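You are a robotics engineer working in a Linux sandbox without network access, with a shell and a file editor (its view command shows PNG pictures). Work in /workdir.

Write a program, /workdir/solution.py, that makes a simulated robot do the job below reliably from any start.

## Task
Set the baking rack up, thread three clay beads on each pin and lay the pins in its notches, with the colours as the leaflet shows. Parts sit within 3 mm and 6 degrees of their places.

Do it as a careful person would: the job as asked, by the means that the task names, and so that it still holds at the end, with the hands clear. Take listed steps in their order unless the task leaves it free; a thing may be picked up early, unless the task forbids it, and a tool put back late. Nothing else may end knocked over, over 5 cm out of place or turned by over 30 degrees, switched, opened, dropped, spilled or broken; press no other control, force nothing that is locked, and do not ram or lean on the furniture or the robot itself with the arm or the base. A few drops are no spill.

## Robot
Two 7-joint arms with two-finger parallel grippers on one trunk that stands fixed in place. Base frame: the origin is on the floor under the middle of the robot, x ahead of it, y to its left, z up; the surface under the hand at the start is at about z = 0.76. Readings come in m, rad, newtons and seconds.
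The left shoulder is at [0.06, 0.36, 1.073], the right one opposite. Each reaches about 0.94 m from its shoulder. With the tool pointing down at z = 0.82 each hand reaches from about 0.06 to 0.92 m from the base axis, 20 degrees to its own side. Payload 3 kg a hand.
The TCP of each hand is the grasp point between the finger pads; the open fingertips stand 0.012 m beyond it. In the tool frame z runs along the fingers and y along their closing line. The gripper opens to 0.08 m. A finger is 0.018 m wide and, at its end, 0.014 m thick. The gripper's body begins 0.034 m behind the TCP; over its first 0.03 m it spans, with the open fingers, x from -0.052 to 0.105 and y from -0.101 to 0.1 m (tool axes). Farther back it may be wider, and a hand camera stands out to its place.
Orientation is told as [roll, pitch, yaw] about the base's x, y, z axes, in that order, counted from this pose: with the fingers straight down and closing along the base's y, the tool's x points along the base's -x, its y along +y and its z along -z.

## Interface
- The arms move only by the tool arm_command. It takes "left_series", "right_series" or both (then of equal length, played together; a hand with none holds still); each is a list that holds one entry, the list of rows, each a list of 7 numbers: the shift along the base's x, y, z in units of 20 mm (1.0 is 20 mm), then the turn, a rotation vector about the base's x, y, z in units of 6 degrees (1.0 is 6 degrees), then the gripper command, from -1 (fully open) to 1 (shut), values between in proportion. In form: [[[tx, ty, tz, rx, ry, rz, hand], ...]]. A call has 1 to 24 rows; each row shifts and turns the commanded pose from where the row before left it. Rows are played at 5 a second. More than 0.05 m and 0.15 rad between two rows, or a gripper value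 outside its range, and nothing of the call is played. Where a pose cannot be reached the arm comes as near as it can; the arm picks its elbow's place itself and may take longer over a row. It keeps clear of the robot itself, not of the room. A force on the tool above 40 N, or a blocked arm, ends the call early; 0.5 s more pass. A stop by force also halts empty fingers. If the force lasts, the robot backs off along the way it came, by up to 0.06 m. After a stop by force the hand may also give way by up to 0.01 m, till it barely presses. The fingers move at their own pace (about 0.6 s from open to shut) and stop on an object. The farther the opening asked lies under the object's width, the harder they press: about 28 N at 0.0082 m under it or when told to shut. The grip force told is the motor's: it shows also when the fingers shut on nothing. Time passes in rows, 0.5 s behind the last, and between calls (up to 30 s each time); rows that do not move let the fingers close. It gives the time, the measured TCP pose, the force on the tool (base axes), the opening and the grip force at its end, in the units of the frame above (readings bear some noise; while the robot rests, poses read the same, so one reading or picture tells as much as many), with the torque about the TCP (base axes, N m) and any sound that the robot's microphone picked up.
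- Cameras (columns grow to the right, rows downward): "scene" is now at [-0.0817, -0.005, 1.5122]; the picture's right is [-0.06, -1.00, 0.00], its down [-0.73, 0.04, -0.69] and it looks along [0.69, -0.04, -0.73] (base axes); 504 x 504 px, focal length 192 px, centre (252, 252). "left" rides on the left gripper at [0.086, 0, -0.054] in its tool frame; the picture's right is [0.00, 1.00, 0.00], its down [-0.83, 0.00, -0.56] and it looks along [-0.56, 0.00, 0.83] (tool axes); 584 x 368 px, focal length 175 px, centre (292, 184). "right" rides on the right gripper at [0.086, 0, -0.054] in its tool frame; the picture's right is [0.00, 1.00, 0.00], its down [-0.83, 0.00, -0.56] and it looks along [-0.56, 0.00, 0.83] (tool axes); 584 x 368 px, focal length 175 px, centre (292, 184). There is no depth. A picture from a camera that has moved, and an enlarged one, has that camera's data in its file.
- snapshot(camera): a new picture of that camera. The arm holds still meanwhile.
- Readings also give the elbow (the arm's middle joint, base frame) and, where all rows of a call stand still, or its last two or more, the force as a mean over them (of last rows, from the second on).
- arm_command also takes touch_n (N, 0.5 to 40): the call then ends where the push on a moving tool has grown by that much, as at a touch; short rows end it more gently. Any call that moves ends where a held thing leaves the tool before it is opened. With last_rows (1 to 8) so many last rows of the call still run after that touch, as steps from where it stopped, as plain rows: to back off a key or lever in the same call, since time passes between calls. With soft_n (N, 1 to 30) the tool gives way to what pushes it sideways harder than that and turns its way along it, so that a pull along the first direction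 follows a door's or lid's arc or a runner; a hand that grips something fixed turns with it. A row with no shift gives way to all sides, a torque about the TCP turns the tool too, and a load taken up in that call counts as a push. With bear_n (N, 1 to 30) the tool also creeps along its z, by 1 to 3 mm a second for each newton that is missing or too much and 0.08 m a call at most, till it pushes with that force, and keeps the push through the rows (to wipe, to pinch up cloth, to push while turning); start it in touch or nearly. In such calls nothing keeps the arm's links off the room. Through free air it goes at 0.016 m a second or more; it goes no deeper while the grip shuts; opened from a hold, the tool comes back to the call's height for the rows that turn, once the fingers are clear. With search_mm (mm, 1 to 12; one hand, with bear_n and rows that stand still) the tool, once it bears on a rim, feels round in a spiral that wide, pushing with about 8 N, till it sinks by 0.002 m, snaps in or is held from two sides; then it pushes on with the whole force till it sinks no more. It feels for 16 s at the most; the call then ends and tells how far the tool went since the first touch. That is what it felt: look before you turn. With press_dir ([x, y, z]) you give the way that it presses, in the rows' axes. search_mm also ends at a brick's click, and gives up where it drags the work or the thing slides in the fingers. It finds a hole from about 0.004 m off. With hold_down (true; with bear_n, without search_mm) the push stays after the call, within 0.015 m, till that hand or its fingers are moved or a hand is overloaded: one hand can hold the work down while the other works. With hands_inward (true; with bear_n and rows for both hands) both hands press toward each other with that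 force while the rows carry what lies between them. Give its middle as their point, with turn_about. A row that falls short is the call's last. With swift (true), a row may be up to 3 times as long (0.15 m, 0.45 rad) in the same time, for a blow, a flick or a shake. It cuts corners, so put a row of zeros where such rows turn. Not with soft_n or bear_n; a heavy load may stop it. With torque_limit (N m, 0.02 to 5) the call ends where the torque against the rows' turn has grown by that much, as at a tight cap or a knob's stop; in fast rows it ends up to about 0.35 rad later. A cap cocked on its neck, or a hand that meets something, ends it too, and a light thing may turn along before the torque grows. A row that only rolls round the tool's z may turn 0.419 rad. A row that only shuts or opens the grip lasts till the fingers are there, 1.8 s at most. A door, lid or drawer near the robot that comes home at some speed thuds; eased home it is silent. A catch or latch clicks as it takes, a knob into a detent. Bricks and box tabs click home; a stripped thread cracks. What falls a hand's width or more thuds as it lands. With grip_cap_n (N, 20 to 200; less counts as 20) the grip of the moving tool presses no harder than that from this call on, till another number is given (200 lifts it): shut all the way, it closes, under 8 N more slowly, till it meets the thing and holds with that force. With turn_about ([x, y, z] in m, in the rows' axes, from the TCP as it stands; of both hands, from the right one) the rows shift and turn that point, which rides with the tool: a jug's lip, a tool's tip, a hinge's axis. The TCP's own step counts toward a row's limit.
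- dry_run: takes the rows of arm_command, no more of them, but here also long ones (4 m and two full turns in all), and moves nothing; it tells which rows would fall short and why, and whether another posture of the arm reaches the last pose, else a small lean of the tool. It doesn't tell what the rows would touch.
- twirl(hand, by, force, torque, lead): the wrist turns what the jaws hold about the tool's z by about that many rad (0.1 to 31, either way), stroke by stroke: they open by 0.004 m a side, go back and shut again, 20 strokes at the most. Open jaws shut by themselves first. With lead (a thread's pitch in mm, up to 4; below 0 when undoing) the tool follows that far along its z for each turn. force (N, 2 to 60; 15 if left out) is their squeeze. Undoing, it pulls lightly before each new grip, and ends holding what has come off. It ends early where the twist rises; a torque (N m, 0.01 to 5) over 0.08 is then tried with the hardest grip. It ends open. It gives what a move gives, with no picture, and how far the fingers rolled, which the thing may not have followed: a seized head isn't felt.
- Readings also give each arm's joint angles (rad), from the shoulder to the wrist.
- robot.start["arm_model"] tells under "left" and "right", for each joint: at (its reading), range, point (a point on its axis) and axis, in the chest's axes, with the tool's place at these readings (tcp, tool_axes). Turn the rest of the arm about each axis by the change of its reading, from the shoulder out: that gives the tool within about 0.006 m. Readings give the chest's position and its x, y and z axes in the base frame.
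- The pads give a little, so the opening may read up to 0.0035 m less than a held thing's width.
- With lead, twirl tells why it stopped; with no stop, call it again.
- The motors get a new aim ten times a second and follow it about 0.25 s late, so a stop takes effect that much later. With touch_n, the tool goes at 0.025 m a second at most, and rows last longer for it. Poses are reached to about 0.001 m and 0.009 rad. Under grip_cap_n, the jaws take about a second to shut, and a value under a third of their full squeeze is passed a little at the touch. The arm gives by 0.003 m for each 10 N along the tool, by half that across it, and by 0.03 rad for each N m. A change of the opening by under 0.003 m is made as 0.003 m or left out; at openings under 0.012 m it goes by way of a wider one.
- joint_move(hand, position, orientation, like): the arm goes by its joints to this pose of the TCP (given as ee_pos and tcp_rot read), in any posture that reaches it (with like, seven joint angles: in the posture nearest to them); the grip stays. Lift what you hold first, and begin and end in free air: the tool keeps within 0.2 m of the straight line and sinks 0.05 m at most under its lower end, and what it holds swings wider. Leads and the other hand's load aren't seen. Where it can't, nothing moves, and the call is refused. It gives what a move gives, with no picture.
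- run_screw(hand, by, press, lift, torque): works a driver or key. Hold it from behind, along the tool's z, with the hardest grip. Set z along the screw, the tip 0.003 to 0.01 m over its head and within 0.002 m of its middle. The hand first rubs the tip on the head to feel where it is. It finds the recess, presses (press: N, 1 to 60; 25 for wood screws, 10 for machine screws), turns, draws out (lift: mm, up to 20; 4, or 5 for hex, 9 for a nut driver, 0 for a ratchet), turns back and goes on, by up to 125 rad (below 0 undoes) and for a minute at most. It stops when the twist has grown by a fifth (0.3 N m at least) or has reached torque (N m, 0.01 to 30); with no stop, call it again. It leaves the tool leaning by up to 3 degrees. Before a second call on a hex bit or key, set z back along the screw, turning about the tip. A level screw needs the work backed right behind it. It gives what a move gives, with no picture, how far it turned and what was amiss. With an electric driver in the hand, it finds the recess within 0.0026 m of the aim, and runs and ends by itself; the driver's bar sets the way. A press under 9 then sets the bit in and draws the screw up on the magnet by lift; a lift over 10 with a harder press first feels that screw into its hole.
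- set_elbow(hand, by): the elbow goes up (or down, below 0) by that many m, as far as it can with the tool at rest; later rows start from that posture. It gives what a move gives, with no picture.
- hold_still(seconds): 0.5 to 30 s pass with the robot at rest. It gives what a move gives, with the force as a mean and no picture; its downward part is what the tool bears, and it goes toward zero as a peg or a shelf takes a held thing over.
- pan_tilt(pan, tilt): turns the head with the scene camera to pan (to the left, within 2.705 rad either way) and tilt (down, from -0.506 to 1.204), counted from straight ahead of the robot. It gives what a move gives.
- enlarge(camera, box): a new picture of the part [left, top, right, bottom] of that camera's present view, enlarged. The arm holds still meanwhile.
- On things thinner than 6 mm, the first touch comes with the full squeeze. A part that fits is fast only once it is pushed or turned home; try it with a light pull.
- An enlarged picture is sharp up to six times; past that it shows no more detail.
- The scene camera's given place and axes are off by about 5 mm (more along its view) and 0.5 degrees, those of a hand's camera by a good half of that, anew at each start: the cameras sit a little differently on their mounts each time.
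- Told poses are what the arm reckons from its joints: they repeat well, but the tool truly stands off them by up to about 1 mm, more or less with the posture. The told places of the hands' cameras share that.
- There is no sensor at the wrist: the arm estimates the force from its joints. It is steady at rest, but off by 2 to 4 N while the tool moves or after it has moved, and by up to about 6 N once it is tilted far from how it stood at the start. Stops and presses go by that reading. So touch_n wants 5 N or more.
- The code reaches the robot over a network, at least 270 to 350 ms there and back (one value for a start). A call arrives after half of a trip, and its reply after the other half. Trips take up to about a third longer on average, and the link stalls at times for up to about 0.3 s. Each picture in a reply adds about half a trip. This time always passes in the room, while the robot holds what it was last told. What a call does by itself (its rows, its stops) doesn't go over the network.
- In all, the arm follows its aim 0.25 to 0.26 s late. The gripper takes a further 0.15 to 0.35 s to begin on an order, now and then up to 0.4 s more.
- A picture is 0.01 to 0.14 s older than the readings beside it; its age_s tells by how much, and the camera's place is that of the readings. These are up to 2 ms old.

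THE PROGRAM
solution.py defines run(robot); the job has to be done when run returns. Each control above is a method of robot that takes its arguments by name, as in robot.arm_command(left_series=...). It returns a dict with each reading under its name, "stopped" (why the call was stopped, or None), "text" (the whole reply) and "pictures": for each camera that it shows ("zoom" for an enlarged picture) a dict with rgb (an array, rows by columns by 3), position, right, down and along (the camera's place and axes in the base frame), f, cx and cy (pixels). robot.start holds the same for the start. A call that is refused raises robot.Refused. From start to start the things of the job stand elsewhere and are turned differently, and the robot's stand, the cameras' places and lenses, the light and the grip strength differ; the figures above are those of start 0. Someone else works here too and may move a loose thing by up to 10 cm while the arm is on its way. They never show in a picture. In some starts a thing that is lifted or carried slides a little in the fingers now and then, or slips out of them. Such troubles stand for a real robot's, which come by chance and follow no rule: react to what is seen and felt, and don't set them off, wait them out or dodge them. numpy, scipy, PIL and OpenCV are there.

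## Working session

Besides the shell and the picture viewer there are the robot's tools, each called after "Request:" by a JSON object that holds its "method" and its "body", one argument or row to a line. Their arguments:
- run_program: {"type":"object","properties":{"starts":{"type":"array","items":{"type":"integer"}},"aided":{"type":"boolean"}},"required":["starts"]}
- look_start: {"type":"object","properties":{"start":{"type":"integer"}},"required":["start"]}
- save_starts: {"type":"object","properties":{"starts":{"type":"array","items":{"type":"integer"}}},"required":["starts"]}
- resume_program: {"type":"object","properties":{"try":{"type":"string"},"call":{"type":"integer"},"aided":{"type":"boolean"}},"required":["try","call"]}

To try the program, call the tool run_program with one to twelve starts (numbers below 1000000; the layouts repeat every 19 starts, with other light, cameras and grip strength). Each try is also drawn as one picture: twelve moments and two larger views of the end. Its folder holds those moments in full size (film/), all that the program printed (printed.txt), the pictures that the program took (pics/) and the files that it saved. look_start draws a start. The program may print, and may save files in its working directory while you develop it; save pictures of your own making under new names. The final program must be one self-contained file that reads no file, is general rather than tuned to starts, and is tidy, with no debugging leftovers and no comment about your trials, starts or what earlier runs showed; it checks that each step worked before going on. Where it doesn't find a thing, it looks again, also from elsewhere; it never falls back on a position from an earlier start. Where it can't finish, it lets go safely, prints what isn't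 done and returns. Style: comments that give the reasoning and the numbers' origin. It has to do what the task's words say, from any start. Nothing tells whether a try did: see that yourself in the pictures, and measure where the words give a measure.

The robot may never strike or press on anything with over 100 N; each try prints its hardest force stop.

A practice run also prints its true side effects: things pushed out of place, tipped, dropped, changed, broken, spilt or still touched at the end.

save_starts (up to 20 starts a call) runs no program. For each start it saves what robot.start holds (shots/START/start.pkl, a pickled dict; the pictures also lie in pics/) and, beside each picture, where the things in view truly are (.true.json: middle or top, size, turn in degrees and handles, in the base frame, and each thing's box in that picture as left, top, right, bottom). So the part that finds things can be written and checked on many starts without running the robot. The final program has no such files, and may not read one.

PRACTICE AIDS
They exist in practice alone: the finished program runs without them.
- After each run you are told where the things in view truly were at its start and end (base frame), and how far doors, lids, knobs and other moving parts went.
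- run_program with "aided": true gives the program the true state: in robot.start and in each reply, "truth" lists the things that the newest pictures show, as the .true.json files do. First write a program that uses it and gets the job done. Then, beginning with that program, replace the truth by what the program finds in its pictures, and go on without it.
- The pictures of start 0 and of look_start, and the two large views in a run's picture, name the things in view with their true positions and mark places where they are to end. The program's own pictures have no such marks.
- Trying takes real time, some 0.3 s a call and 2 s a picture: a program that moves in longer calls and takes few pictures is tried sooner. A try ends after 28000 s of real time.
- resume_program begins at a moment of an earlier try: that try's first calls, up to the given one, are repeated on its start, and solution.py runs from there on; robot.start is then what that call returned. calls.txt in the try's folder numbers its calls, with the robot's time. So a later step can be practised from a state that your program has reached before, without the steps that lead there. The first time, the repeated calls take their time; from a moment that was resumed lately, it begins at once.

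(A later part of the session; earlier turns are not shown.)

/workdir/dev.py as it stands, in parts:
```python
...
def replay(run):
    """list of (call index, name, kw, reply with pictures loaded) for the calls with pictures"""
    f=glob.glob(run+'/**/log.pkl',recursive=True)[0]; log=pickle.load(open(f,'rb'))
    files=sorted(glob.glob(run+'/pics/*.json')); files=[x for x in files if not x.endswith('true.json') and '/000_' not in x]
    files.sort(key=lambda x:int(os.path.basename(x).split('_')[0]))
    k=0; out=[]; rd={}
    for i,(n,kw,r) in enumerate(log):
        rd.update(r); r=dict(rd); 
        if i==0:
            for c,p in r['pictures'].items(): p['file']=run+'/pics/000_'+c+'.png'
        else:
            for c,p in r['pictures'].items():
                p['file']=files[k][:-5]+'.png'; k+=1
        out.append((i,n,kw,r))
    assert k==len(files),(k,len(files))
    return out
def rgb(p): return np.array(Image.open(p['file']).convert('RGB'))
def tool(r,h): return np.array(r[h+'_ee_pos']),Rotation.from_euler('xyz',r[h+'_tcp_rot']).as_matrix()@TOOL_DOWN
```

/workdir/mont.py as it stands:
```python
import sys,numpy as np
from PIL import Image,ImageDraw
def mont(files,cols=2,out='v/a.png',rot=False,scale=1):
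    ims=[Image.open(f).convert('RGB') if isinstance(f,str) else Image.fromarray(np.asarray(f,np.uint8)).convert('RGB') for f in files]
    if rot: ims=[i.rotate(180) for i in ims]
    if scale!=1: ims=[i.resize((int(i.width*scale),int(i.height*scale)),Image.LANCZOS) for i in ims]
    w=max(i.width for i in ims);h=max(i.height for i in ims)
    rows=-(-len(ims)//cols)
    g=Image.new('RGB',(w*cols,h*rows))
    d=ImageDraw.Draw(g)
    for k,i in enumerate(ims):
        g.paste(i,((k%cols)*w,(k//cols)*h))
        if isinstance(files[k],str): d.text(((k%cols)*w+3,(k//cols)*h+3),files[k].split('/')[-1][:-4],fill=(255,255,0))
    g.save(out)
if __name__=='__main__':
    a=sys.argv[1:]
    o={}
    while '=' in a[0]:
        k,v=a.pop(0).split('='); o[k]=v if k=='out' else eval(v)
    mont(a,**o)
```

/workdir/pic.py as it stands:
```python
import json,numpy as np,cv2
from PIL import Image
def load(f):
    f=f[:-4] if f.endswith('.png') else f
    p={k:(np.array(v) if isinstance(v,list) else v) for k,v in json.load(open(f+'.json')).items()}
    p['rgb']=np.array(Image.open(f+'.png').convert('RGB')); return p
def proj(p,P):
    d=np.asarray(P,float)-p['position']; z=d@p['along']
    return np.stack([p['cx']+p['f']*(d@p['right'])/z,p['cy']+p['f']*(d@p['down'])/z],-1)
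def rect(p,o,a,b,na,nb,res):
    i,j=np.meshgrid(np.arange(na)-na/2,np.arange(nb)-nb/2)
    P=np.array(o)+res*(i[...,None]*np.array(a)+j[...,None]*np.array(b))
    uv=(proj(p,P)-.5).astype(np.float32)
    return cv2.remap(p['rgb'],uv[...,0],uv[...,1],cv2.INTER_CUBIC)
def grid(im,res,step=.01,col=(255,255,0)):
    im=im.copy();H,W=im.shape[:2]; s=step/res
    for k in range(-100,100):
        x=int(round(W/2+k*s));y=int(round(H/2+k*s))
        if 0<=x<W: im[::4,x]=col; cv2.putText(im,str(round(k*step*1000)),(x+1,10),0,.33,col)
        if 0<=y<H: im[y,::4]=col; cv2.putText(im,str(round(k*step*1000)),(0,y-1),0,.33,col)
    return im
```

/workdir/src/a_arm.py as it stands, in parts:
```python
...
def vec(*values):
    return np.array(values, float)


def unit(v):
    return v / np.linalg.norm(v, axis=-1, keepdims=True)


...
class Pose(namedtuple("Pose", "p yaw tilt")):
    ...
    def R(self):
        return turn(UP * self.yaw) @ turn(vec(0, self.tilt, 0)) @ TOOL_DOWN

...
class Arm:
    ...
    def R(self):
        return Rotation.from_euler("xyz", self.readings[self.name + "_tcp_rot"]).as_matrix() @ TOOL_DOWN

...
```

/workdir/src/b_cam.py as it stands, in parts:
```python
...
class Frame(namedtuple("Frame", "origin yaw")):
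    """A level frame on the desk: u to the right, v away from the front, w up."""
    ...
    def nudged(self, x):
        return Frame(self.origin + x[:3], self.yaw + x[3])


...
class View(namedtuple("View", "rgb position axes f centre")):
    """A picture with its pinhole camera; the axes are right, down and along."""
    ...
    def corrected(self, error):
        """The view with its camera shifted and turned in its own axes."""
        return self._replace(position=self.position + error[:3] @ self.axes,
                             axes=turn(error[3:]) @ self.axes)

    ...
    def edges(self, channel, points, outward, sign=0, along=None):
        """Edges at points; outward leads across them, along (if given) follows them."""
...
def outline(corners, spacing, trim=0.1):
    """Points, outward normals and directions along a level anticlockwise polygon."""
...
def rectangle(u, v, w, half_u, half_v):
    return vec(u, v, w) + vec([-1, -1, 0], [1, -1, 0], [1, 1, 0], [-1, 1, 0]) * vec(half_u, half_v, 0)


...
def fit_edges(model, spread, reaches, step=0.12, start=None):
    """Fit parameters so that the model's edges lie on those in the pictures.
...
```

```bash
cd /workdir; cat > t_fing.py <<'E'
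from dev import *
MOUNT=vec(.086,0,-.054); a=np.radians(34.0); AX=np.array([[0,1,0],[-np.cos(a),0,-np.sin(a)],[-np.sin(a),0,np.cos(a)]])
def pads(v,ch,w,g):
    xn,xf,zt,zb,ta,tb,tc,td=g
    P=[];O=[];T=[];S=[]
    k=np.linspace(.12,.88,14)[:,None]
    for s in(-1,1):
        Y=lambda t:s*(w/2+t)
        for a,b,o in (((xn,Y(ta),zt),(xn,Y(tb),zb),(0,s,0)),((xn,Y(tc),zt),(xf,Y(td),zt),(0,s,0)),((xn,Y(tb),zb),(xn,Y(.002),zb),(0,0,1)),((xf,Y(td),zt),(xf,Y(.002),zt),(-1,0,0))):
            a,b=vec(*a),vec(*b); P.append(a+k*(b-a)); O.append(np.tile(o,(14,1))); T.append(np.tile(unit(b-a),(14,1)))
    return v.edges(ch,np.concatenate(P),np.concatenate(O),1,np.concatenate(T))
g0=vec(.009,-.009,-.006,.009,.0086,.0086,.0076,.0076)
C=[]
for run in sorted(glob.glob('runs/013_*')):
  L=replay(run)
  for h in('left','right'):
    Z=[r for i,n,kw,r in L if n=='enlarge' and kw['camera']==h][:13]
    vs=[]
    for k,r in enumerate(Z):
        p=r['pictures']['zoom']; t,R=tool(r,h)
        if k>=10: t,R=np.zeros(3),np.eye(3)
        vs.append(View.of(dict(p,rgb=rgb(p)))._replace(position=t+R@MOUNT,axes=AX@R.T))
    C.append((vs[:10],[v.brightness for v in vs[:10]],vs[10:],[v.brightness for v in vs[10:]]))
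O=outline(rectangle(0,0,0,.06,.072),.012)
S=np.concatenate([outline(rectangle(s*.0385,0,0,.00325,.0609),.012,.2) for s in(-1,1)],1)
A=np.concatenate([O,S],1); sg=np.r_[-np.ones(O.shape[1]),np.ones(S.shape[1])]
def one(c,x,g,fing=True):
    bv,bc,fv,fc=c; fr=Frame(vec(.66,.01,.783),-np.pi/2).nudged(x[6:10])
    cor=lambda v:v.corrected(x[:6])._replace(f=v.f*(1+x[10]))
    return [cor(v).edges(c,fr.at(A[0]),A[1]@fr.R.T,sg,A[2]@fr.R.T) for v,c in zip(bv,bc)]+([pads(cor(v),c,w,g) for v,c,w in zip(fv,fc,(.08,.04,0))] if fing else [])
G=[];ims=[]
for c in C:
    sp=[.004]*3+[.01]*3+[.002]*3+[.01,.01]
    x,met=fit_edges(lambda x:one(c,x,g0,False),sp,[.008,.005,.003,.002,.001,.001])
    per=[fit_edges(lambda y:[one(c,x+np.r_[np.zeros(6),y,0],g0,False)[i]],[.002]*3+[.01],[.002,.001])[0] for i in range(10)]
    y,met=fit_edges(lambda y:one(c,x,g0+y)[10:],[.002]*8,[.003,.002,.001,.001,.0005])
    print('cam',(x[:3]*1e3).round(2),np.degrees(x[3:6]).round(2),'base',(x[6:9]*1e3).round(2),np.degrees(x[9]).round(2),'f',x[10].round(4),'sd',(np.std(per,0)*1e3).round(2),'\n   pad',((g0+y)*1e3).round(2),np.concatenate(met).mean().round(2))
    G.append((x,g0+y))
pickle.dump((C,G),open('cal2.pkl','wb')) if 0 else None
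g=np.mean([q[1] for q in G],0); print(g*1e3)
for c,(x,_) in zip(C,G):
  for sel in ([0,1,2],[0]):
    z,m=fit_edges(lambda z:[pads(c[2][i].corrected(z),c[3][i],(.08,.04,0)[i],g) for i in sel],[.003]*3+[.005]*3,[.006,.004,.002,.001,.0005,.0005])
    print('   fingers only',sel,((z-x[:6])[:3]*1e3).round(2),np.degrees((z-x[:6])[3:]).round(2),np.concatenate(m).mean().round(2))
E
python3 t_fing.py; python3 -c "
import pickle,glob
L=pickle.load(open(glob.glob('runs/013_start6/**/log.pkl',recursive=True)[0],'rb'))
print([list(r.keys())[:6] for n,k,r in L if n=='enlarge'][0])"
```

```text
cam [-3.   -1.12  2.76] [ 0.55  0.06 -0.01] base [-0.17 -0.11 -0.3 ] -0.02 f -0.0052 sd [0.43 0.17 0.48 1.37] 
   pad [11.31 -5.31 -7.11  7.94  8.33  8.31  6.97  6.98] 0.76
cam [-1.13 -0.9   3.31] [ 0.32 -0.26  0.39] base [0.46 0.99 0.77] 0.18 f 0.0016 sd [0.26 0.15 0.37 1.75] 
   pad [ 8.48 -7.67 -5.88 10.33  8.92  8.99  7.46  7.53] 0.57
cam [-1.18  2.26 -0.56] [-0.38  0.01  0.07] base [ 0.02  0.07 -0.02] 0.12 f 0.0093 sd [0.15 0.24 0.48 1.41] 
   pad [ 9.29 -7.   -8.22  7.49  8.81  8.86  7.4   7.38] 0.75
cam [2.68 3.43 4.25] [-0.12  0.42 -0.02] base [ 0.14 -0.35 -0.08] -0.29 f -0.0044 sd [0.41 0.19 0.22 2.02] 
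   pad [  5.62 -11.35  -5.32  11.05  10.    10.03   8.5    8.5 ] 0.59
cam [ 0.34  0.87 -5.74] [ 0.04 -0.12 -0.2 ] base [-0.25 -0.31  0.94] -0.15 f -0.0049 sd [0.2  0.2  0.64 1.36] 
   pad [11.4  -5.48 -7.55  7.15  8.16  8.06  6.76  6.84] 0.78
cam [-3.91 -1.36 -1.47] [-0.15 -0.06  0.25] base [-0.16 -0.19 -0.16] 0.1 f -0.0118 sd [0.4  0.16 0.38 1.22] 
   pad [10.13 -6.54 -7.34  7.68  8.43  8.41  7.06  7.07] 0.72
[ 9.37187926 -7.22619774 -6.90239222  8.60604765  8.77546521  8.77483865  7.35885885  7.38235418]
   fingers only [0, 1, 2] [-1.5   0.93 -0.48] [-0.13 -0.68  0.34] 0.81
   fingers only [0] [-0.44  1.31 -0.48] [-0.33 -0.27  0.18] 1.0
   fingers only [0, 1, 2] [0.87 0.15 0.25] [ 0.36  0.49 -0.64] 0.78
   fingers only [0] [-0.71  0.82 -0.01] [-0.08 -0.19 -0.36] 0.96
   fingers only [0, 1, 2] [-0.85 -1.93  3.12] [ 0.96 -0.5   0.32] 0.83
   fingers only [0] [ 0.68 -1.55  3.02] [0.74 0.15 0.02] 1.0
   fingers only [0, 1, 2] [-0.48 -1.52  0.22] [ 0.69  0.2  -0.34] 0.82
   fingers only [0] [-2.02 -1.08  0.08] [ 0.42 -0.47 -0.06] 1.0
   fingers only [0, 1, 2] [ 2.15 -0.34  0.26] [ 0.47  0.85 -0.29] 0.77
   fingers only [0] [ 0.2   0.38 -0.02] [0.07 0.07 0.12] 0.89
   fingers only [0, 1, 2] [ 1.06 -1.69 -0.96] [ 0.77  0.55 -0.44] 0.79
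   fingers only [0] [-0.21 -1.09 -1.14] [ 0.42  0.02 -0.22] 1.0
['stopped', 'text', '2.69 times; it has an f, cx and cy of its own', 'truth', 'pictures']
```

```bash
cd /workdir && ls -la && ls runs && cat src/a_arm.py
```

```text
total 96
drwxr-xr-x  8 agent agent  4096 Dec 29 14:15 .
drwxr-xr-x 22 root  root   4096 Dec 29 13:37 ..
-rw-r--r--  1 agent agent  1220 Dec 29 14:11 cal.pkl
-rw-r--r--  1 agent agent  1693 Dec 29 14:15 dev.py
-rw-r--r--  1 agent agent  1285 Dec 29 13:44 lib0.py
-rw-r--r--  1 agent agent   912 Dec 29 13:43 mont.py
-rw-r--r--  1 agent agent  1071 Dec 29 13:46 pic.py
drwxr-xr-x  2 agent agent  4096 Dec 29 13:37 pics
-rw-r--r--  1 agent agent   680 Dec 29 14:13 rec.py
drwxr-xr-x 17 agent agent  4096 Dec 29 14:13 runs
drwxr-xr-x 30 agent agent  4096 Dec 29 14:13 shots
-rw-r--r--  1 agent agent 13175 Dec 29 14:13 solution.py
drwxr-xr-x  2 agent agent  4096 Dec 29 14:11 src
drwxr-xr-x  3 agent agent  4096 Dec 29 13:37 start0
-rw-r--r--  1 agent agent  1447 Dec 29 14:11 t_cal.py
-rw-r--r--  1 agent agent  2801 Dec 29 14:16 t_fing.py
-rw-r--r--  1 agent agent   640 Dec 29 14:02 t_ik.py
-rw-r--r--  1 agent agent   621 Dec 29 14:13 t_m.py
-rw-r--r--  1 agent agent   461 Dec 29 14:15 t_m2.py
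-rw-r--r--  1 agent agent  1184 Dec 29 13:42 tab.py
drwxr-xr-x  2 agent agent  4096 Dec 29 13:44 v
002_start1
003_start1
004_start1
005_start1
006_start1
007_start1
009_start1
010_start1
010_start20
010_start39
011_start20
011_start39
013_start15
013_start20
013_start6
import itertools
from collections import namedtuple

import cv2
import numpy as np
from scipy import ndimage
from scipy.optimize import least_squares, linear_sum_assignment
from scipy.spatial.transform import Rotation

MM = 0.001
DEG = np.pi / 180
UP = np.array([0.0, 0.0, 1.0])


class Trouble(Exception):
    """A step did not work; the caller looks again and retries."""


def vec(*values):
    return np.array(values, float)


def unit(v):
    return v / np.linalg.norm(v, axis=-1, keepdims=True)


def turn(rotvec):
    return cv2.Rodrigues(np.asarray(rotvec, float))[0]


def turn_between(a, b):
    """Rotation vector that takes orientation a to orientation b."""
    return Rotation.from_matrix(b @ a.T).as_rotvec()


def wrap(angle, period=2 * np.pi):
    return (angle + period / 2) % period - period / 2


def heading(v):
    return float(np.arctan2(v[1], v[0]))


def level(yaw):
    return vec(np.cos(yaw), np.sin(yaw), 0)


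# ---------------------------------------------------------------------------
# Arms
# ---------------------------------------------------------------------------

TOOL_DOWN = np.diag([-1.0, 1.0, -1.0])
FULL_OPENING = 80 * MM


class Pose(namedtuple("Pose", "p yaw tilt")):
    """A tool pose whose closing line is level, which is all this job needs.

    The camera sits behind the tool and faces along yaw.  A positive tilt
    raises the camera and leans the wrist away from it.  Yaw is not wrapped,
    since it stands for a definite winding of the last joint.
    """

    @property
    def R(self):
        return turn(UP * self.yaw) @ turn(vec(0, self.tilt, 0)) @ TOOL_DOWN

    def moved(self, shift):
        return self._replace(p=self.p + shift)

    def at_height(self, z):
        return self._replace(p=vec(self.p[0], self.p[1], z))


def between(a, b, step, turn_step):
    """Poses from a (left out) to b, no farther apart than the given steps."""
    swing = np.hypot(b.yaw - a.yaw, b.tilt - a.tilt)
    n = int(max(1, np.ceil(np.linalg.norm(b.p - a.p) / step), np.ceil(swing / turn_step)))
    return [Pose(*(x + (y - x) * k / n for x, y in zip(a, b))) for k in range(1, n + 1)]


class Kinematics:
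    """The arm model that the robot tells, used to judge poses before moving."""

    def __init__(self, model, chest):
        self.rest = np.array(model["at"])
        self.low, self.high = np.array(model["range"]).T
        self.points = np.array(model["point"]) + chest
        self.axes = unit(np.array(model["axis"]))
        self.tcp = np.array(model["tcp"]) + chest
        self.tool = np.array(model["tool_axes"]).T
        self.shoulder = self.points[0]

    def forward(self, q):
        R, t = np.eye(3), np.zeros(3)
        points, axes = [], []
        for point, axis, angle in zip(self.points, self.axes, q - self.rest):
            points.append(R @ point + t)
            axes.append(R @ axis)
            R = R @ turn(axis * angle)
            t = points[-1] - R @ point
        return R @ self.tcp + t, R @ self.tool, np.array(points), np.array(axes)

    def bearing(self, p):
        return heading(p - self.shoulder)

    def yaws(self, p, step, through=0.0):
        """The yaws, a step apart, to which the last joint can wind at p."""
        sign = np.sign(self.axes[6, 2])
        low, high = sorted(self.bearing(p) + sign * vec(self.low[6], self.high[6]))
        first = np.ceil((low - 0.5 - through) / step)
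        return np.arange(through + first * step, high + 0.5, step)

    def solve(self, pose):
        """Elbow-up joint angles for a pose, or None where there are none."""
        R = pose.R
        if np.linalg.norm(pose.p - 0.207 * R[:, 2] - self.shoulder) > 0.81:
            return None
        bearing = self.bearing(pose.p)
        q = vec(bearing * self.axes[0, 2], 0.4, 0, 1.6, 0, 1.1,
                (pose.yaw - bearing) * np.sign(self.axes[6, 2]))
        for _ in range(40):
            p, now, points, axes = self.forward(q)
            # The seventh equation keeps the upper arm untwisted: elbow up.
            miss = np.r_[pose.p - p, 0.3 * cv2.Rodrigues(R @ now.T)[0].ravel(), -0.05 * q[2]]
            if np.abs(miss[:6]).max() < 0.3 * MM:
                return q
            J = np.vstack([np.cross(axes, p - points).T, 0.3 * axes.T, 0.05 * np.eye(7)[2]])
            dq = np.linalg.solve(J.T @ J + 2e-4 * np.eye(7), J.T @ miss)
            q = q + dq * min(1, 0.5 / np.abs(dq).max())
        return None

    def ease(self, pose):
        """How far (rad) the pose keeps all joints from their ends; below 0 out of reach."""
        q = self.solve(pose)
        if q is None:
            return -1.0
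        room = np.minimum(q - self.low, self.high - q)
        # The arm is fully stretched with the elbow at 0.47 rad, before its stop.
        room[3] = min(q[3] - 0.47, self.high[3] - q[3])
        return float(room.min())


class Arm:
    """Moves one hand and keeps track of its commanded pose and its readings."""

    def __init__(self, robot, name, readings):
        self.robot, self.name, self.readings = robot, name, readings
        self.kinematics = Kinematics(robot.start["arm_model"][name],
                                     np.array(robot.start["chest position"]))
        self.opening = FULL_OPENING
        self.pose = Pose(self.p, 0.0, 0.0)
        self.resync()

    @property
    def p(self):
        return np.array(self.readings[self.name + "_ee_pos"])

    @property
    def R(self):
        return Rotation.from_euler("xyz", self.readings[self.name + "_tcp_rot"]).as_matrix() @ TOOL_DOWN

    @property
    def width(self):
        return self.readings[self.name + "_gripper_width"]

    @property
    def force(self):
        return np.array(self.readings[self.name + "_wrist_force"])

    def resync(self):
        """Take the measured pose for the commanded one, as the robot does after a stop."""
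        R = self.R
        yaw = self.pose.yaw + wrap(heading(R[:, 1]) - np.pi / 2 - self.pose.yaw)
        tilt = np.arctan2(-R[:, 2] @ level(yaw), -R[2, 2])
        self.pose = Pose(self.p, yaw, float(tilt))
        self.aim = self.p, R

    def rows(self, poses):
        p, R = self.aim
        hand = 1 - 2 * self.opening / FULL_OPENING
        rows = []
        for pose in poses:
            rows.append(np.r_[(pose.p - p) / 0.02, turn_between(R, pose.R) / (6 * DEG), hand].tolist())
            p, R = pose.p, pose.R
        return {self.name + "_series": [rows]}

    def play(self, poses, **options):
        """Play one row for each pose.  Returns why the robot stopped, or None."""
        for first in range(0, len(poses), 24):
            chunk = poses[first:first + 24]
            reply = self.robot.arm_command(**self.rows(chunk), **options)
            self.readings.update(reply)
            self.pose, self.aim = chunk[-1], (chunk[-1].p, chunk[-1].R)
            if reply["stopped"]:
                self.resync()
                return reply["stopped"]
        return None

    def path(self, goals, step, turn_step=0.13):
        poses = [self.pose]
        for goal in goals:
            poses += between(poses[-1], goal, step, turn_step)
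        return poses[1:]

    def move(self, *goals, step=35 * MM, turn_step=0.13):
        """Move through free air; anything else than arriving is trouble."""
        stopped = self.play(self.path(goals, step, turn_step))
        if not stopped and (np.linalg.norm(self.p - self.pose.p) > 4 * MM
                            or np.linalg.norm(turn_between(self.R, self.pose.R)) > 2 * DEG):
            self.resync()
            stopped = "the pose is out of reach"
        if stopped:
            raise Trouble(f"the {self.name} hand stopped: {stopped}")

    def feel(self, goal, step=2 * MM, touch=6):
        """Creep to a pose.  Returns whether the hand met something on the way."""
        return bool(self.play(self.path([goal], step, 0.02), touch_n=touch))

    def reaches(self, *goals):
        reply = self.robot.dry_run(**self.rows(self.path(goals, 0.2, 0.6)[:24]))
        return "fall short" not in reply["text"]

    def grip(self, opening):
        """Set the fingers; the rows cover their delay and their travel."""
        self.opening = opening
        self.play([self.pose] * 2)
        return self.width
```

```bash
cd /workdir && cat src/b_cam.py src/c_plan.py dev.py rec.py mont.py tab.py
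```

```text
# ---------------------------------------------------------------------------
# Pictures and edge fitting
# ---------------------------------------------------------------------------

class Frame(namedtuple("Frame", "origin yaw")):
    """A level frame on the desk: u to the right, v away from the front, w up."""

    @property
    def R(self):
        return turn(UP * self.yaw)

    def at(self, *local):
        """Base-frame place of local coordinates, given as an array or as u, v, w."""
        return self.origin + np.asarray(local[0] if len(local) == 1 else local, float) @ self.R.T

    def local(self, points):
        return (points - self.origin) @ self.R

    def nudged(self, x):
        return Frame(self.origin + x[:3], self.yaw + x[3])


# Points of a model's edges as a picture shows them: their pixels, the pixel
# direction across the edge, the pixels to a metre there, and whether the
# channel rises (1) or falls (-1) across the edge, or does either (0).
Edges = namedtuple("Edges", "channel pixels across scale sign")


class View(namedtuple("View", "rgb position axes f centre")):
    """A picture with its pinhole camera; the axes are right, down and along."""

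    @classmethod
    def of(cls, picture):
        axes = np.array([picture[k] for k in ("right", "down", "along")], float)
        return cls(np.asarray(picture["rgb"], np.float32), np.array(picture["position"], float),
                   axes, float(picture["f"]), vec(picture["cx"], picture["cy"]))

    def corrected(self, error):
        """The view with its camera shifted and turned in its own axes."""
        return self._replace(position=self.position + error[:3] @ self.axes,
                             axes=turn(error[3:]) @ self.axes)

    @property
    def size(self):
        return vec(self.rgb.shape[1], self.rgb.shape[0])

    @property
    def brightness(self):
        """Relative to the whole picture, so that contrasts do not depend on the light."""
        return blur(self.rgb.mean(2) / np.float32(self.rgb.mean() + 10), 0.8)

    def depth(self, points):
        return np.maximum((points - self.position) @ self.axes[2], 1 * MM)

    def project(self, points):
        flat = (points - self.position) @ self.axes[:2].T
        return self.centre + self.f * flat / self.depth(points)[..., None]

    def ray(self, pixel):
        return unit(np.r_[(pixel - self.centre) / self.f, 1] @ self.axes)

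    def on_plane(self, pixel, point, normal=UP):
        ray = self.ray(pixel)
        return self.position + ray * ((point - self.position) @ normal) / (ray @ normal)

    def shows(self, points, margin=2):
        pixels = self.project(points)
        return ((pixels > margin) & (pixels < self.size - margin)).all(-1)

    def edges(self, channel, points, outward, sign=0, along=None):
        """Edges at points; outward leads across them, along (if given) follows them."""
        pixels = self.project(points)
        across = self.project(points + 0.1 * MM * outward) - pixels
        if along is not None:
            normal = (self.project(points + 0.1 * MM * along) - pixels)[:, ::-1] * vec(1, -1)
            across = normal * np.where((normal * across).sum(1) < 0, -1, 1)[:, None]
        return Edges(channel, pixels, unit(across + 1e-12), self.f / self.depth(points),
                     np.broadcast_to(sign, len(points)))


def sample(image, pixels):
    """Interpolated values at pixels; NaN outside the picture."""
    flat = (pixels.reshape(-1, pixels.shape[-2], 2) - 0.5).astype(np.float32)
    values = cv2.remap(image, flat[..., 0], flat[..., 1], cv2.INTER_LINEAR,
                       borderMode=cv2.BORDER_CONSTANT, borderValue=(np.nan,) * 4)
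    return values.reshape(pixels.shape[:-1] + image.shape[2:])


def blur(image, sigma):
    return cv2.GaussianBlur(image, (0, 0), sigma)


def outline(corners, spacing, trim=0.1):
    """Points, outward normals and directions along a level anticlockwise polygon."""
    parts = []
    for a, b in zip(corners, np.roll(corners, -1, 0)):
        shares = np.linspace(trim, 1 - trim, max(3, int(np.linalg.norm(b - a) / spacing)))
        along = np.tile(unit(b - a), (len(shares), 1))
        parts.append(np.stack([a + shares[:, None] * (b - a), np.cross(along, UP), along]))
    return np.concatenate(parts, 1)


def rectangle(u, v, w, half_u, half_v):
    return vec(u, v, w) + vec([-1, -1, 0], [1, -1, 0], [1, 1, 0], [-1, 1, 0]) * vec(half_u, half_v, 0)


def seek(edges, reach, step):
    """Pixel offset and contrast of the best edge within reach (m) across each point."""
    span = np.maximum(reach * edges.scale, 2.0)
    shares = np.linspace(-1, 1, 25)
    line = edges.pixels[:, None] + (span[:, None] * shares)[..., None] * edges.across[:, None]
    gap = np.maximum(span / 12, 1.2)[:, None, None] * edges.across[:, None]
    beside = 1.5 * edges.across[:, None, ::-1] * vec(1, -1)
    rise = sum(sample(edges.channel, line + gap + k * beside) - sample(edges.channel, line - gap + k * beside)
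               for k in (-1, 0, 1)) / 3
    rise = np.nan_to_num(np.where(edges.sign[:, None] == 0, np.abs(rise), edges.sign[:, None] * rise))
    peak = (rise[:, 1:-1] >= rise[:, :-2]) & (rise[:, 1:-1] >= rise[:, 2:])
    best = (np.where(peak, rise[:, 1:-1], 0) * np.exp(-shares[1:-1] ** 2)).argmax(1)
    rows = np.arange(len(best))
    before, top, after = (rise[rows, best + k] for k in range(3))
    fine = np.clip((before - after) / np.minimum(2 * (before - 2 * top + after), -1e-9), -0.5, 0.5)
    return (best + fine - 11) / 12 * span, np.clip(top / step, 0, 1) * peak[rows, best]


def fit_edges(model, spread, reaches, step=0.12, start=None):
    """Fit parameters so that the model's edges lie on those in the pictures.

    model maps parameters to a list of Edges; spread is how far each parameter
    is expected to lie from 0.  Edges are sought within each reach in turn, and
    count fully from a contrast of step on.  Returns the parameters and, for
    each Edges, which of its points were met by an edge.
    """
    spread = np.asarray(spread, float)
    x = np.zeros(len(spread)) if start is None else np.array(start, float)

    def pixels(at):
        return np.concatenate([e.pixels for e in model(at)])

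    for reach in reaches:
        edges = model(x)
        offset, contrast = np.concatenate([seek(e, reach, step) for e in edges], 1)
        here, across, scale = (np.concatenate([getattr(e, k) for e in edges])
                               for k in ("pixels", "across", "scale"))
        J = np.stack([((pixels(x + 1e-3 * d) - here) * across).sum(1) * 1e3 for d in np.diag(spread)], 1)
        noise = np.maximum(reach * scale / 4, 0.5)
        change = np.zeros(len(x))
        for _ in range(6):
            miss = (offset - J @ change) / noise
            weight = (contrast / noise / (1 + miss ** 2)) ** 2
            change = np.linalg.solve(J.T @ (J * weight[:, None]) + np.eye(len(x)),
                                     J.T @ (weight * offset) - x / spread)
        x = x + change * spread
    met = (np.abs(miss) < 2) & (contrast > 0.4)
    return x, np.split(met, np.cumsum([len(e.pixels) for e in edges])[:-1])


# ---------------------------------------------------------------------------
# Clearance
# ---------------------------------------------------------------------------

# The hand as boxes in the tool frame (x, y and z ranges in mm), measured in
# pictures that one hand's camera took of the other hand.
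HAND_BOXES = MM * np.array([
    [[-19, 19], [-103, 103], [-160, -34]],    # body, with the cable and grip above it
    [[-32, 32], [-32, 32], [-113, -88]],      # flange
    [[-53, -19], [-22, 22], [-85, -45]],      # box opposite the camera
    [[19, 75], [-8, 8], [-100, -70]],         # camera stalk
    [[72, 107], [-14, 14], [-86, -50]],       # camera
    [[-45, 45], [-32, 32], [-260, -113]],     # wrist, as a cross of two boxes
    [[-32, 32], [-45, 45], [-260, -113]],
    [[-75, 75], [-75, 75], [-280, -150]],     # wrist joints, wherever they stand
])
FINGER_BOXES = MM * np.array([
    [[-9, 9], [0, 15], [-8, 12]],             # tip, with y counted from the pad
    [[-10.5, 10.5], [4, 26], [-34, -8]],      # shank
])
CORNERS = np.array(list(itertools.product((0, 1), repeat=3)))


def hand_boxes(opening):
    finger = FINGER_BOXES + vec(0, opening / 2, 0)[:, None]
    mirrored = finger.copy()
    mirrored[:, 1] = -finger[:, 1, ::-1]
    return np.concatenate([HAND_BOXES, finger, mirrored])


def box_corners(boxes):
    return boxes[:, np.arange(3), CORNERS].reshape(-1, 3)


def balls(points, radius):
    points = np.reshape(points, (-1, 3))
    return np.c_[points, np.full(len(points), radius)]


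def sheet(centre, half_a, half_b, spacing):
    """A grid of points over a rectangle given by its middle and half edges."""
    a, b = (np.linspace(-1, 1, 2 + int(2 * np.linalg.norm(h) / spacing)) for h in (half_a, half_b))
    return centre + a[:, None, None] * half_a + b[None, :, None] * half_b


def clearance(pose, opening, obstacles, floor):
    """Least gap between the hand and the obstacles (balls: x, y, z, radius).

    The fingertips are meant to come close to the floor, so only the rest of
    the hand is held against it.
    """
    R, boxes = pose.R, hand_boxes(opening)
    gap = (pose.p + box_corners(HAND_BOXES) @ R.T)[:, 2].min() - floor
    local = (obstacles[:, :3] - pose.p) @ R
    near = (np.abs(local[:, :2]).max(1) < 0.15) & (local[:, 2] < 0.06)
    if near.any():
        outside = np.abs(local[near, None] - boxes.mean(2)) - np.diff(boxes)[..., 0] / 2
        distance = np.linalg.norm(np.maximum(outside, 0), axis=2) + np.minimum(outside.max(2), 0)
        gap = min(gap, (distance - obstacles[near, 3:]).min())
    return float(gap)
import json,glob,pickle,time,sys,os
from PIL import Image
for f in sorted(glob.glob('/workdir/src/[a-y]_*.py')): exec(compile(open(f).read(),f,'exec'))
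from mont import mont
from pic import load
np.set_printoptions(suppress=True,linewidth=170)
def V(f): return View.of(load(f))
def draw(view,edges,met=None,k=1):
    im=cv2.resize(view.rgb.astype(np.uint8),None,fx=k,fy=k,interpolation=cv2.INTER_CUBIC)
    for i,e in enumerate(edges):
        px=e.pixels if hasattr(e,'pixels') else e
        for j,p in enumerate(px):
            c=(0,255,0) if met is None or met[i][j] else (255,0,255)
            x,y=np.floor(p*k).astype(int)
            if 0<=x<im.shape[1] and 0<=y<im.shape[0]: im[y:y+1+(k>1),x:x+1+(k>1)]=c
    return im
def replay(run):
    """list of (call index, name, kw, reply with pictures loaded) for the calls with pictures"""
    f=glob.glob(run+'/**/log.pkl',recursive=True)[0]; log=pickle.load(open(f,'rb'))
    files=sorted(glob.glob(run+'/pics/*.json')); files=[x for x in files if not x.endswith('true.json') and '/000_' not in x]
    files.sort(key=lambda x:int(os.path.basename(x).split('_')[0]))
    k=0; out=[]; rd={}
    for i,(n,kw,r) in enumerate(log):
        rd.update(r); r=dict(rd); 
        if i==0:
            for c,p in r['pictures'].items(): p['file']=run+'/pics/000_'+c+'.png'
        else:
            for c,p in r['pictures'].items():
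                p['file']=files[k][:-5]+'.png'; k+=1
        out.append((i,n,kw,r))
    assert k==len(files),(k,len(files))
    return out
def rgb(p): return np.array(Image.open(p['file']).convert('RGB'))
def tool(r,h): return np.array(r[h+'_ee_pos']),Rotation.from_euler('xyz',r[h+'_tcp_rot']).as_matrix()@TOOL_DOWN

import pickle as _pk, traceback as _tb
_job=run
class _Rec:
    def __init__(s,r):
        s._r=r; s.start=r.start; s.Refused=r.Refused; s.log=[]; s._add('start',{},r.start)
    def _add(s,name,kw,rep):
        o={k:v for k,v in rep.items() if k!='pictures'}
        o['pictures']={c:{k:v for k,v in p.items() if k!='rgb'} for c,p in rep.get('pictures',{}).items()}
        s.log.append((name,kw,o))
    def __getattr__(s,n):
        def f(**kw):
            rep=getattr(s._r,n)(**kw); s._add(n,kw,rep); return rep
        return f
def run(robot):
    r=_Rec(robot)
    try: _job(r)
    except Exception: print(_tb.format_exc())
    finally: _pk.dump(r.log,open('log.pkl','wb'))
import sys,numpy as np
from PIL import Image,ImageDraw
def mont(files,cols=2,out='v/a.png',rot=False,scale=1):
    ims=[Image.open(f).convert('RGB') if isinstance(f,str) else Image.fromarray(np.asarray(f,np.uint8)).convert('RGB') for f in files]
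    if rot: ims=[i.rotate(180) for i in ims]
    if scale!=1: ims=[i.resize((int(i.width*scale),int(i.height*scale)),Image.LANCZOS) for i in ims]
    w=max(i.width for i in ims);h=max(i.height for i in ims)
    rows=-(-len(ims)//cols)
    g=Image.new('RGB',(w*cols,h*rows))
    d=ImageDraw.Draw(g)
    for k,i in enumerate(ims):
        g.paste(i,((k%cols)*w,(k//cols)*h))
        if isinstance(files[k],str): d.text(((k%cols)*w+3,(k//cols)*h+3),files[k].split('/')[-1][:-4],fill=(255,255,0))
    g.save(out)
if __name__=='__main__':
    a=sys.argv[1:]
    o={}
    while '=' in a[0]:
        k,v=a.pop(0).split('='); o[k]=v if k=='out' else eval(v)
    mont(a,**o)
import json,glob,numpy as np,sys,pickle
def things(s):
    out={}
    for c in ['scene','left','right']:
        for t in json.load(open(f'shots/{s}/pics/000_{c}.true.json'))['things']:
            out[(t['name'],tuple(t['centre']))]=t
    return list(out.values())
def frame(T):
    S=[t for t in T if t['name']=='notched rack side']
    a=np.radians(S[0]['yaw']);R=np.array([[np.cos(a),-np.sin(a)],[np.sin(a),np.cos(a)]])
    c=np.mean([t['centre'][:2] for t in S],0)
    return c+R@[.235,.025],R,S[0]['yaw']
if __name__=='__main__':
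  for s in range(19):
    T=things(s)
    c,R,yaw=frame(T)
    d=pickle.load(open(f'shots/{s}/start.pkl','rb'))
    print('==',s,c.round(3),yaw,'L',np.round(d['left_ee_pos'],2),'R',np.round(d['right_ee_pos'],2))
    for n in ['clay bead','bead rack leaflet']:
      o=[]
      for t in T:
        if t['name']!=n: continue
        l=R.T@(np.array(t['centre'][:2])-c)
        o.append('(%d,%d,%d%s)'%(round(l[0]*1e3),round(l[1]*1e3),round(t['centre'][2]*1e3),'' if t['tilt']==0 else ' T%d'%t['tilt']))
        if 'leaf' in n: o.append(str(t['yaw']-yaw))
      if o and (s>6 and n=='clay bead' or 'leaf' in n): print('   ',n[:8],' '.join(sorted(o)))
```

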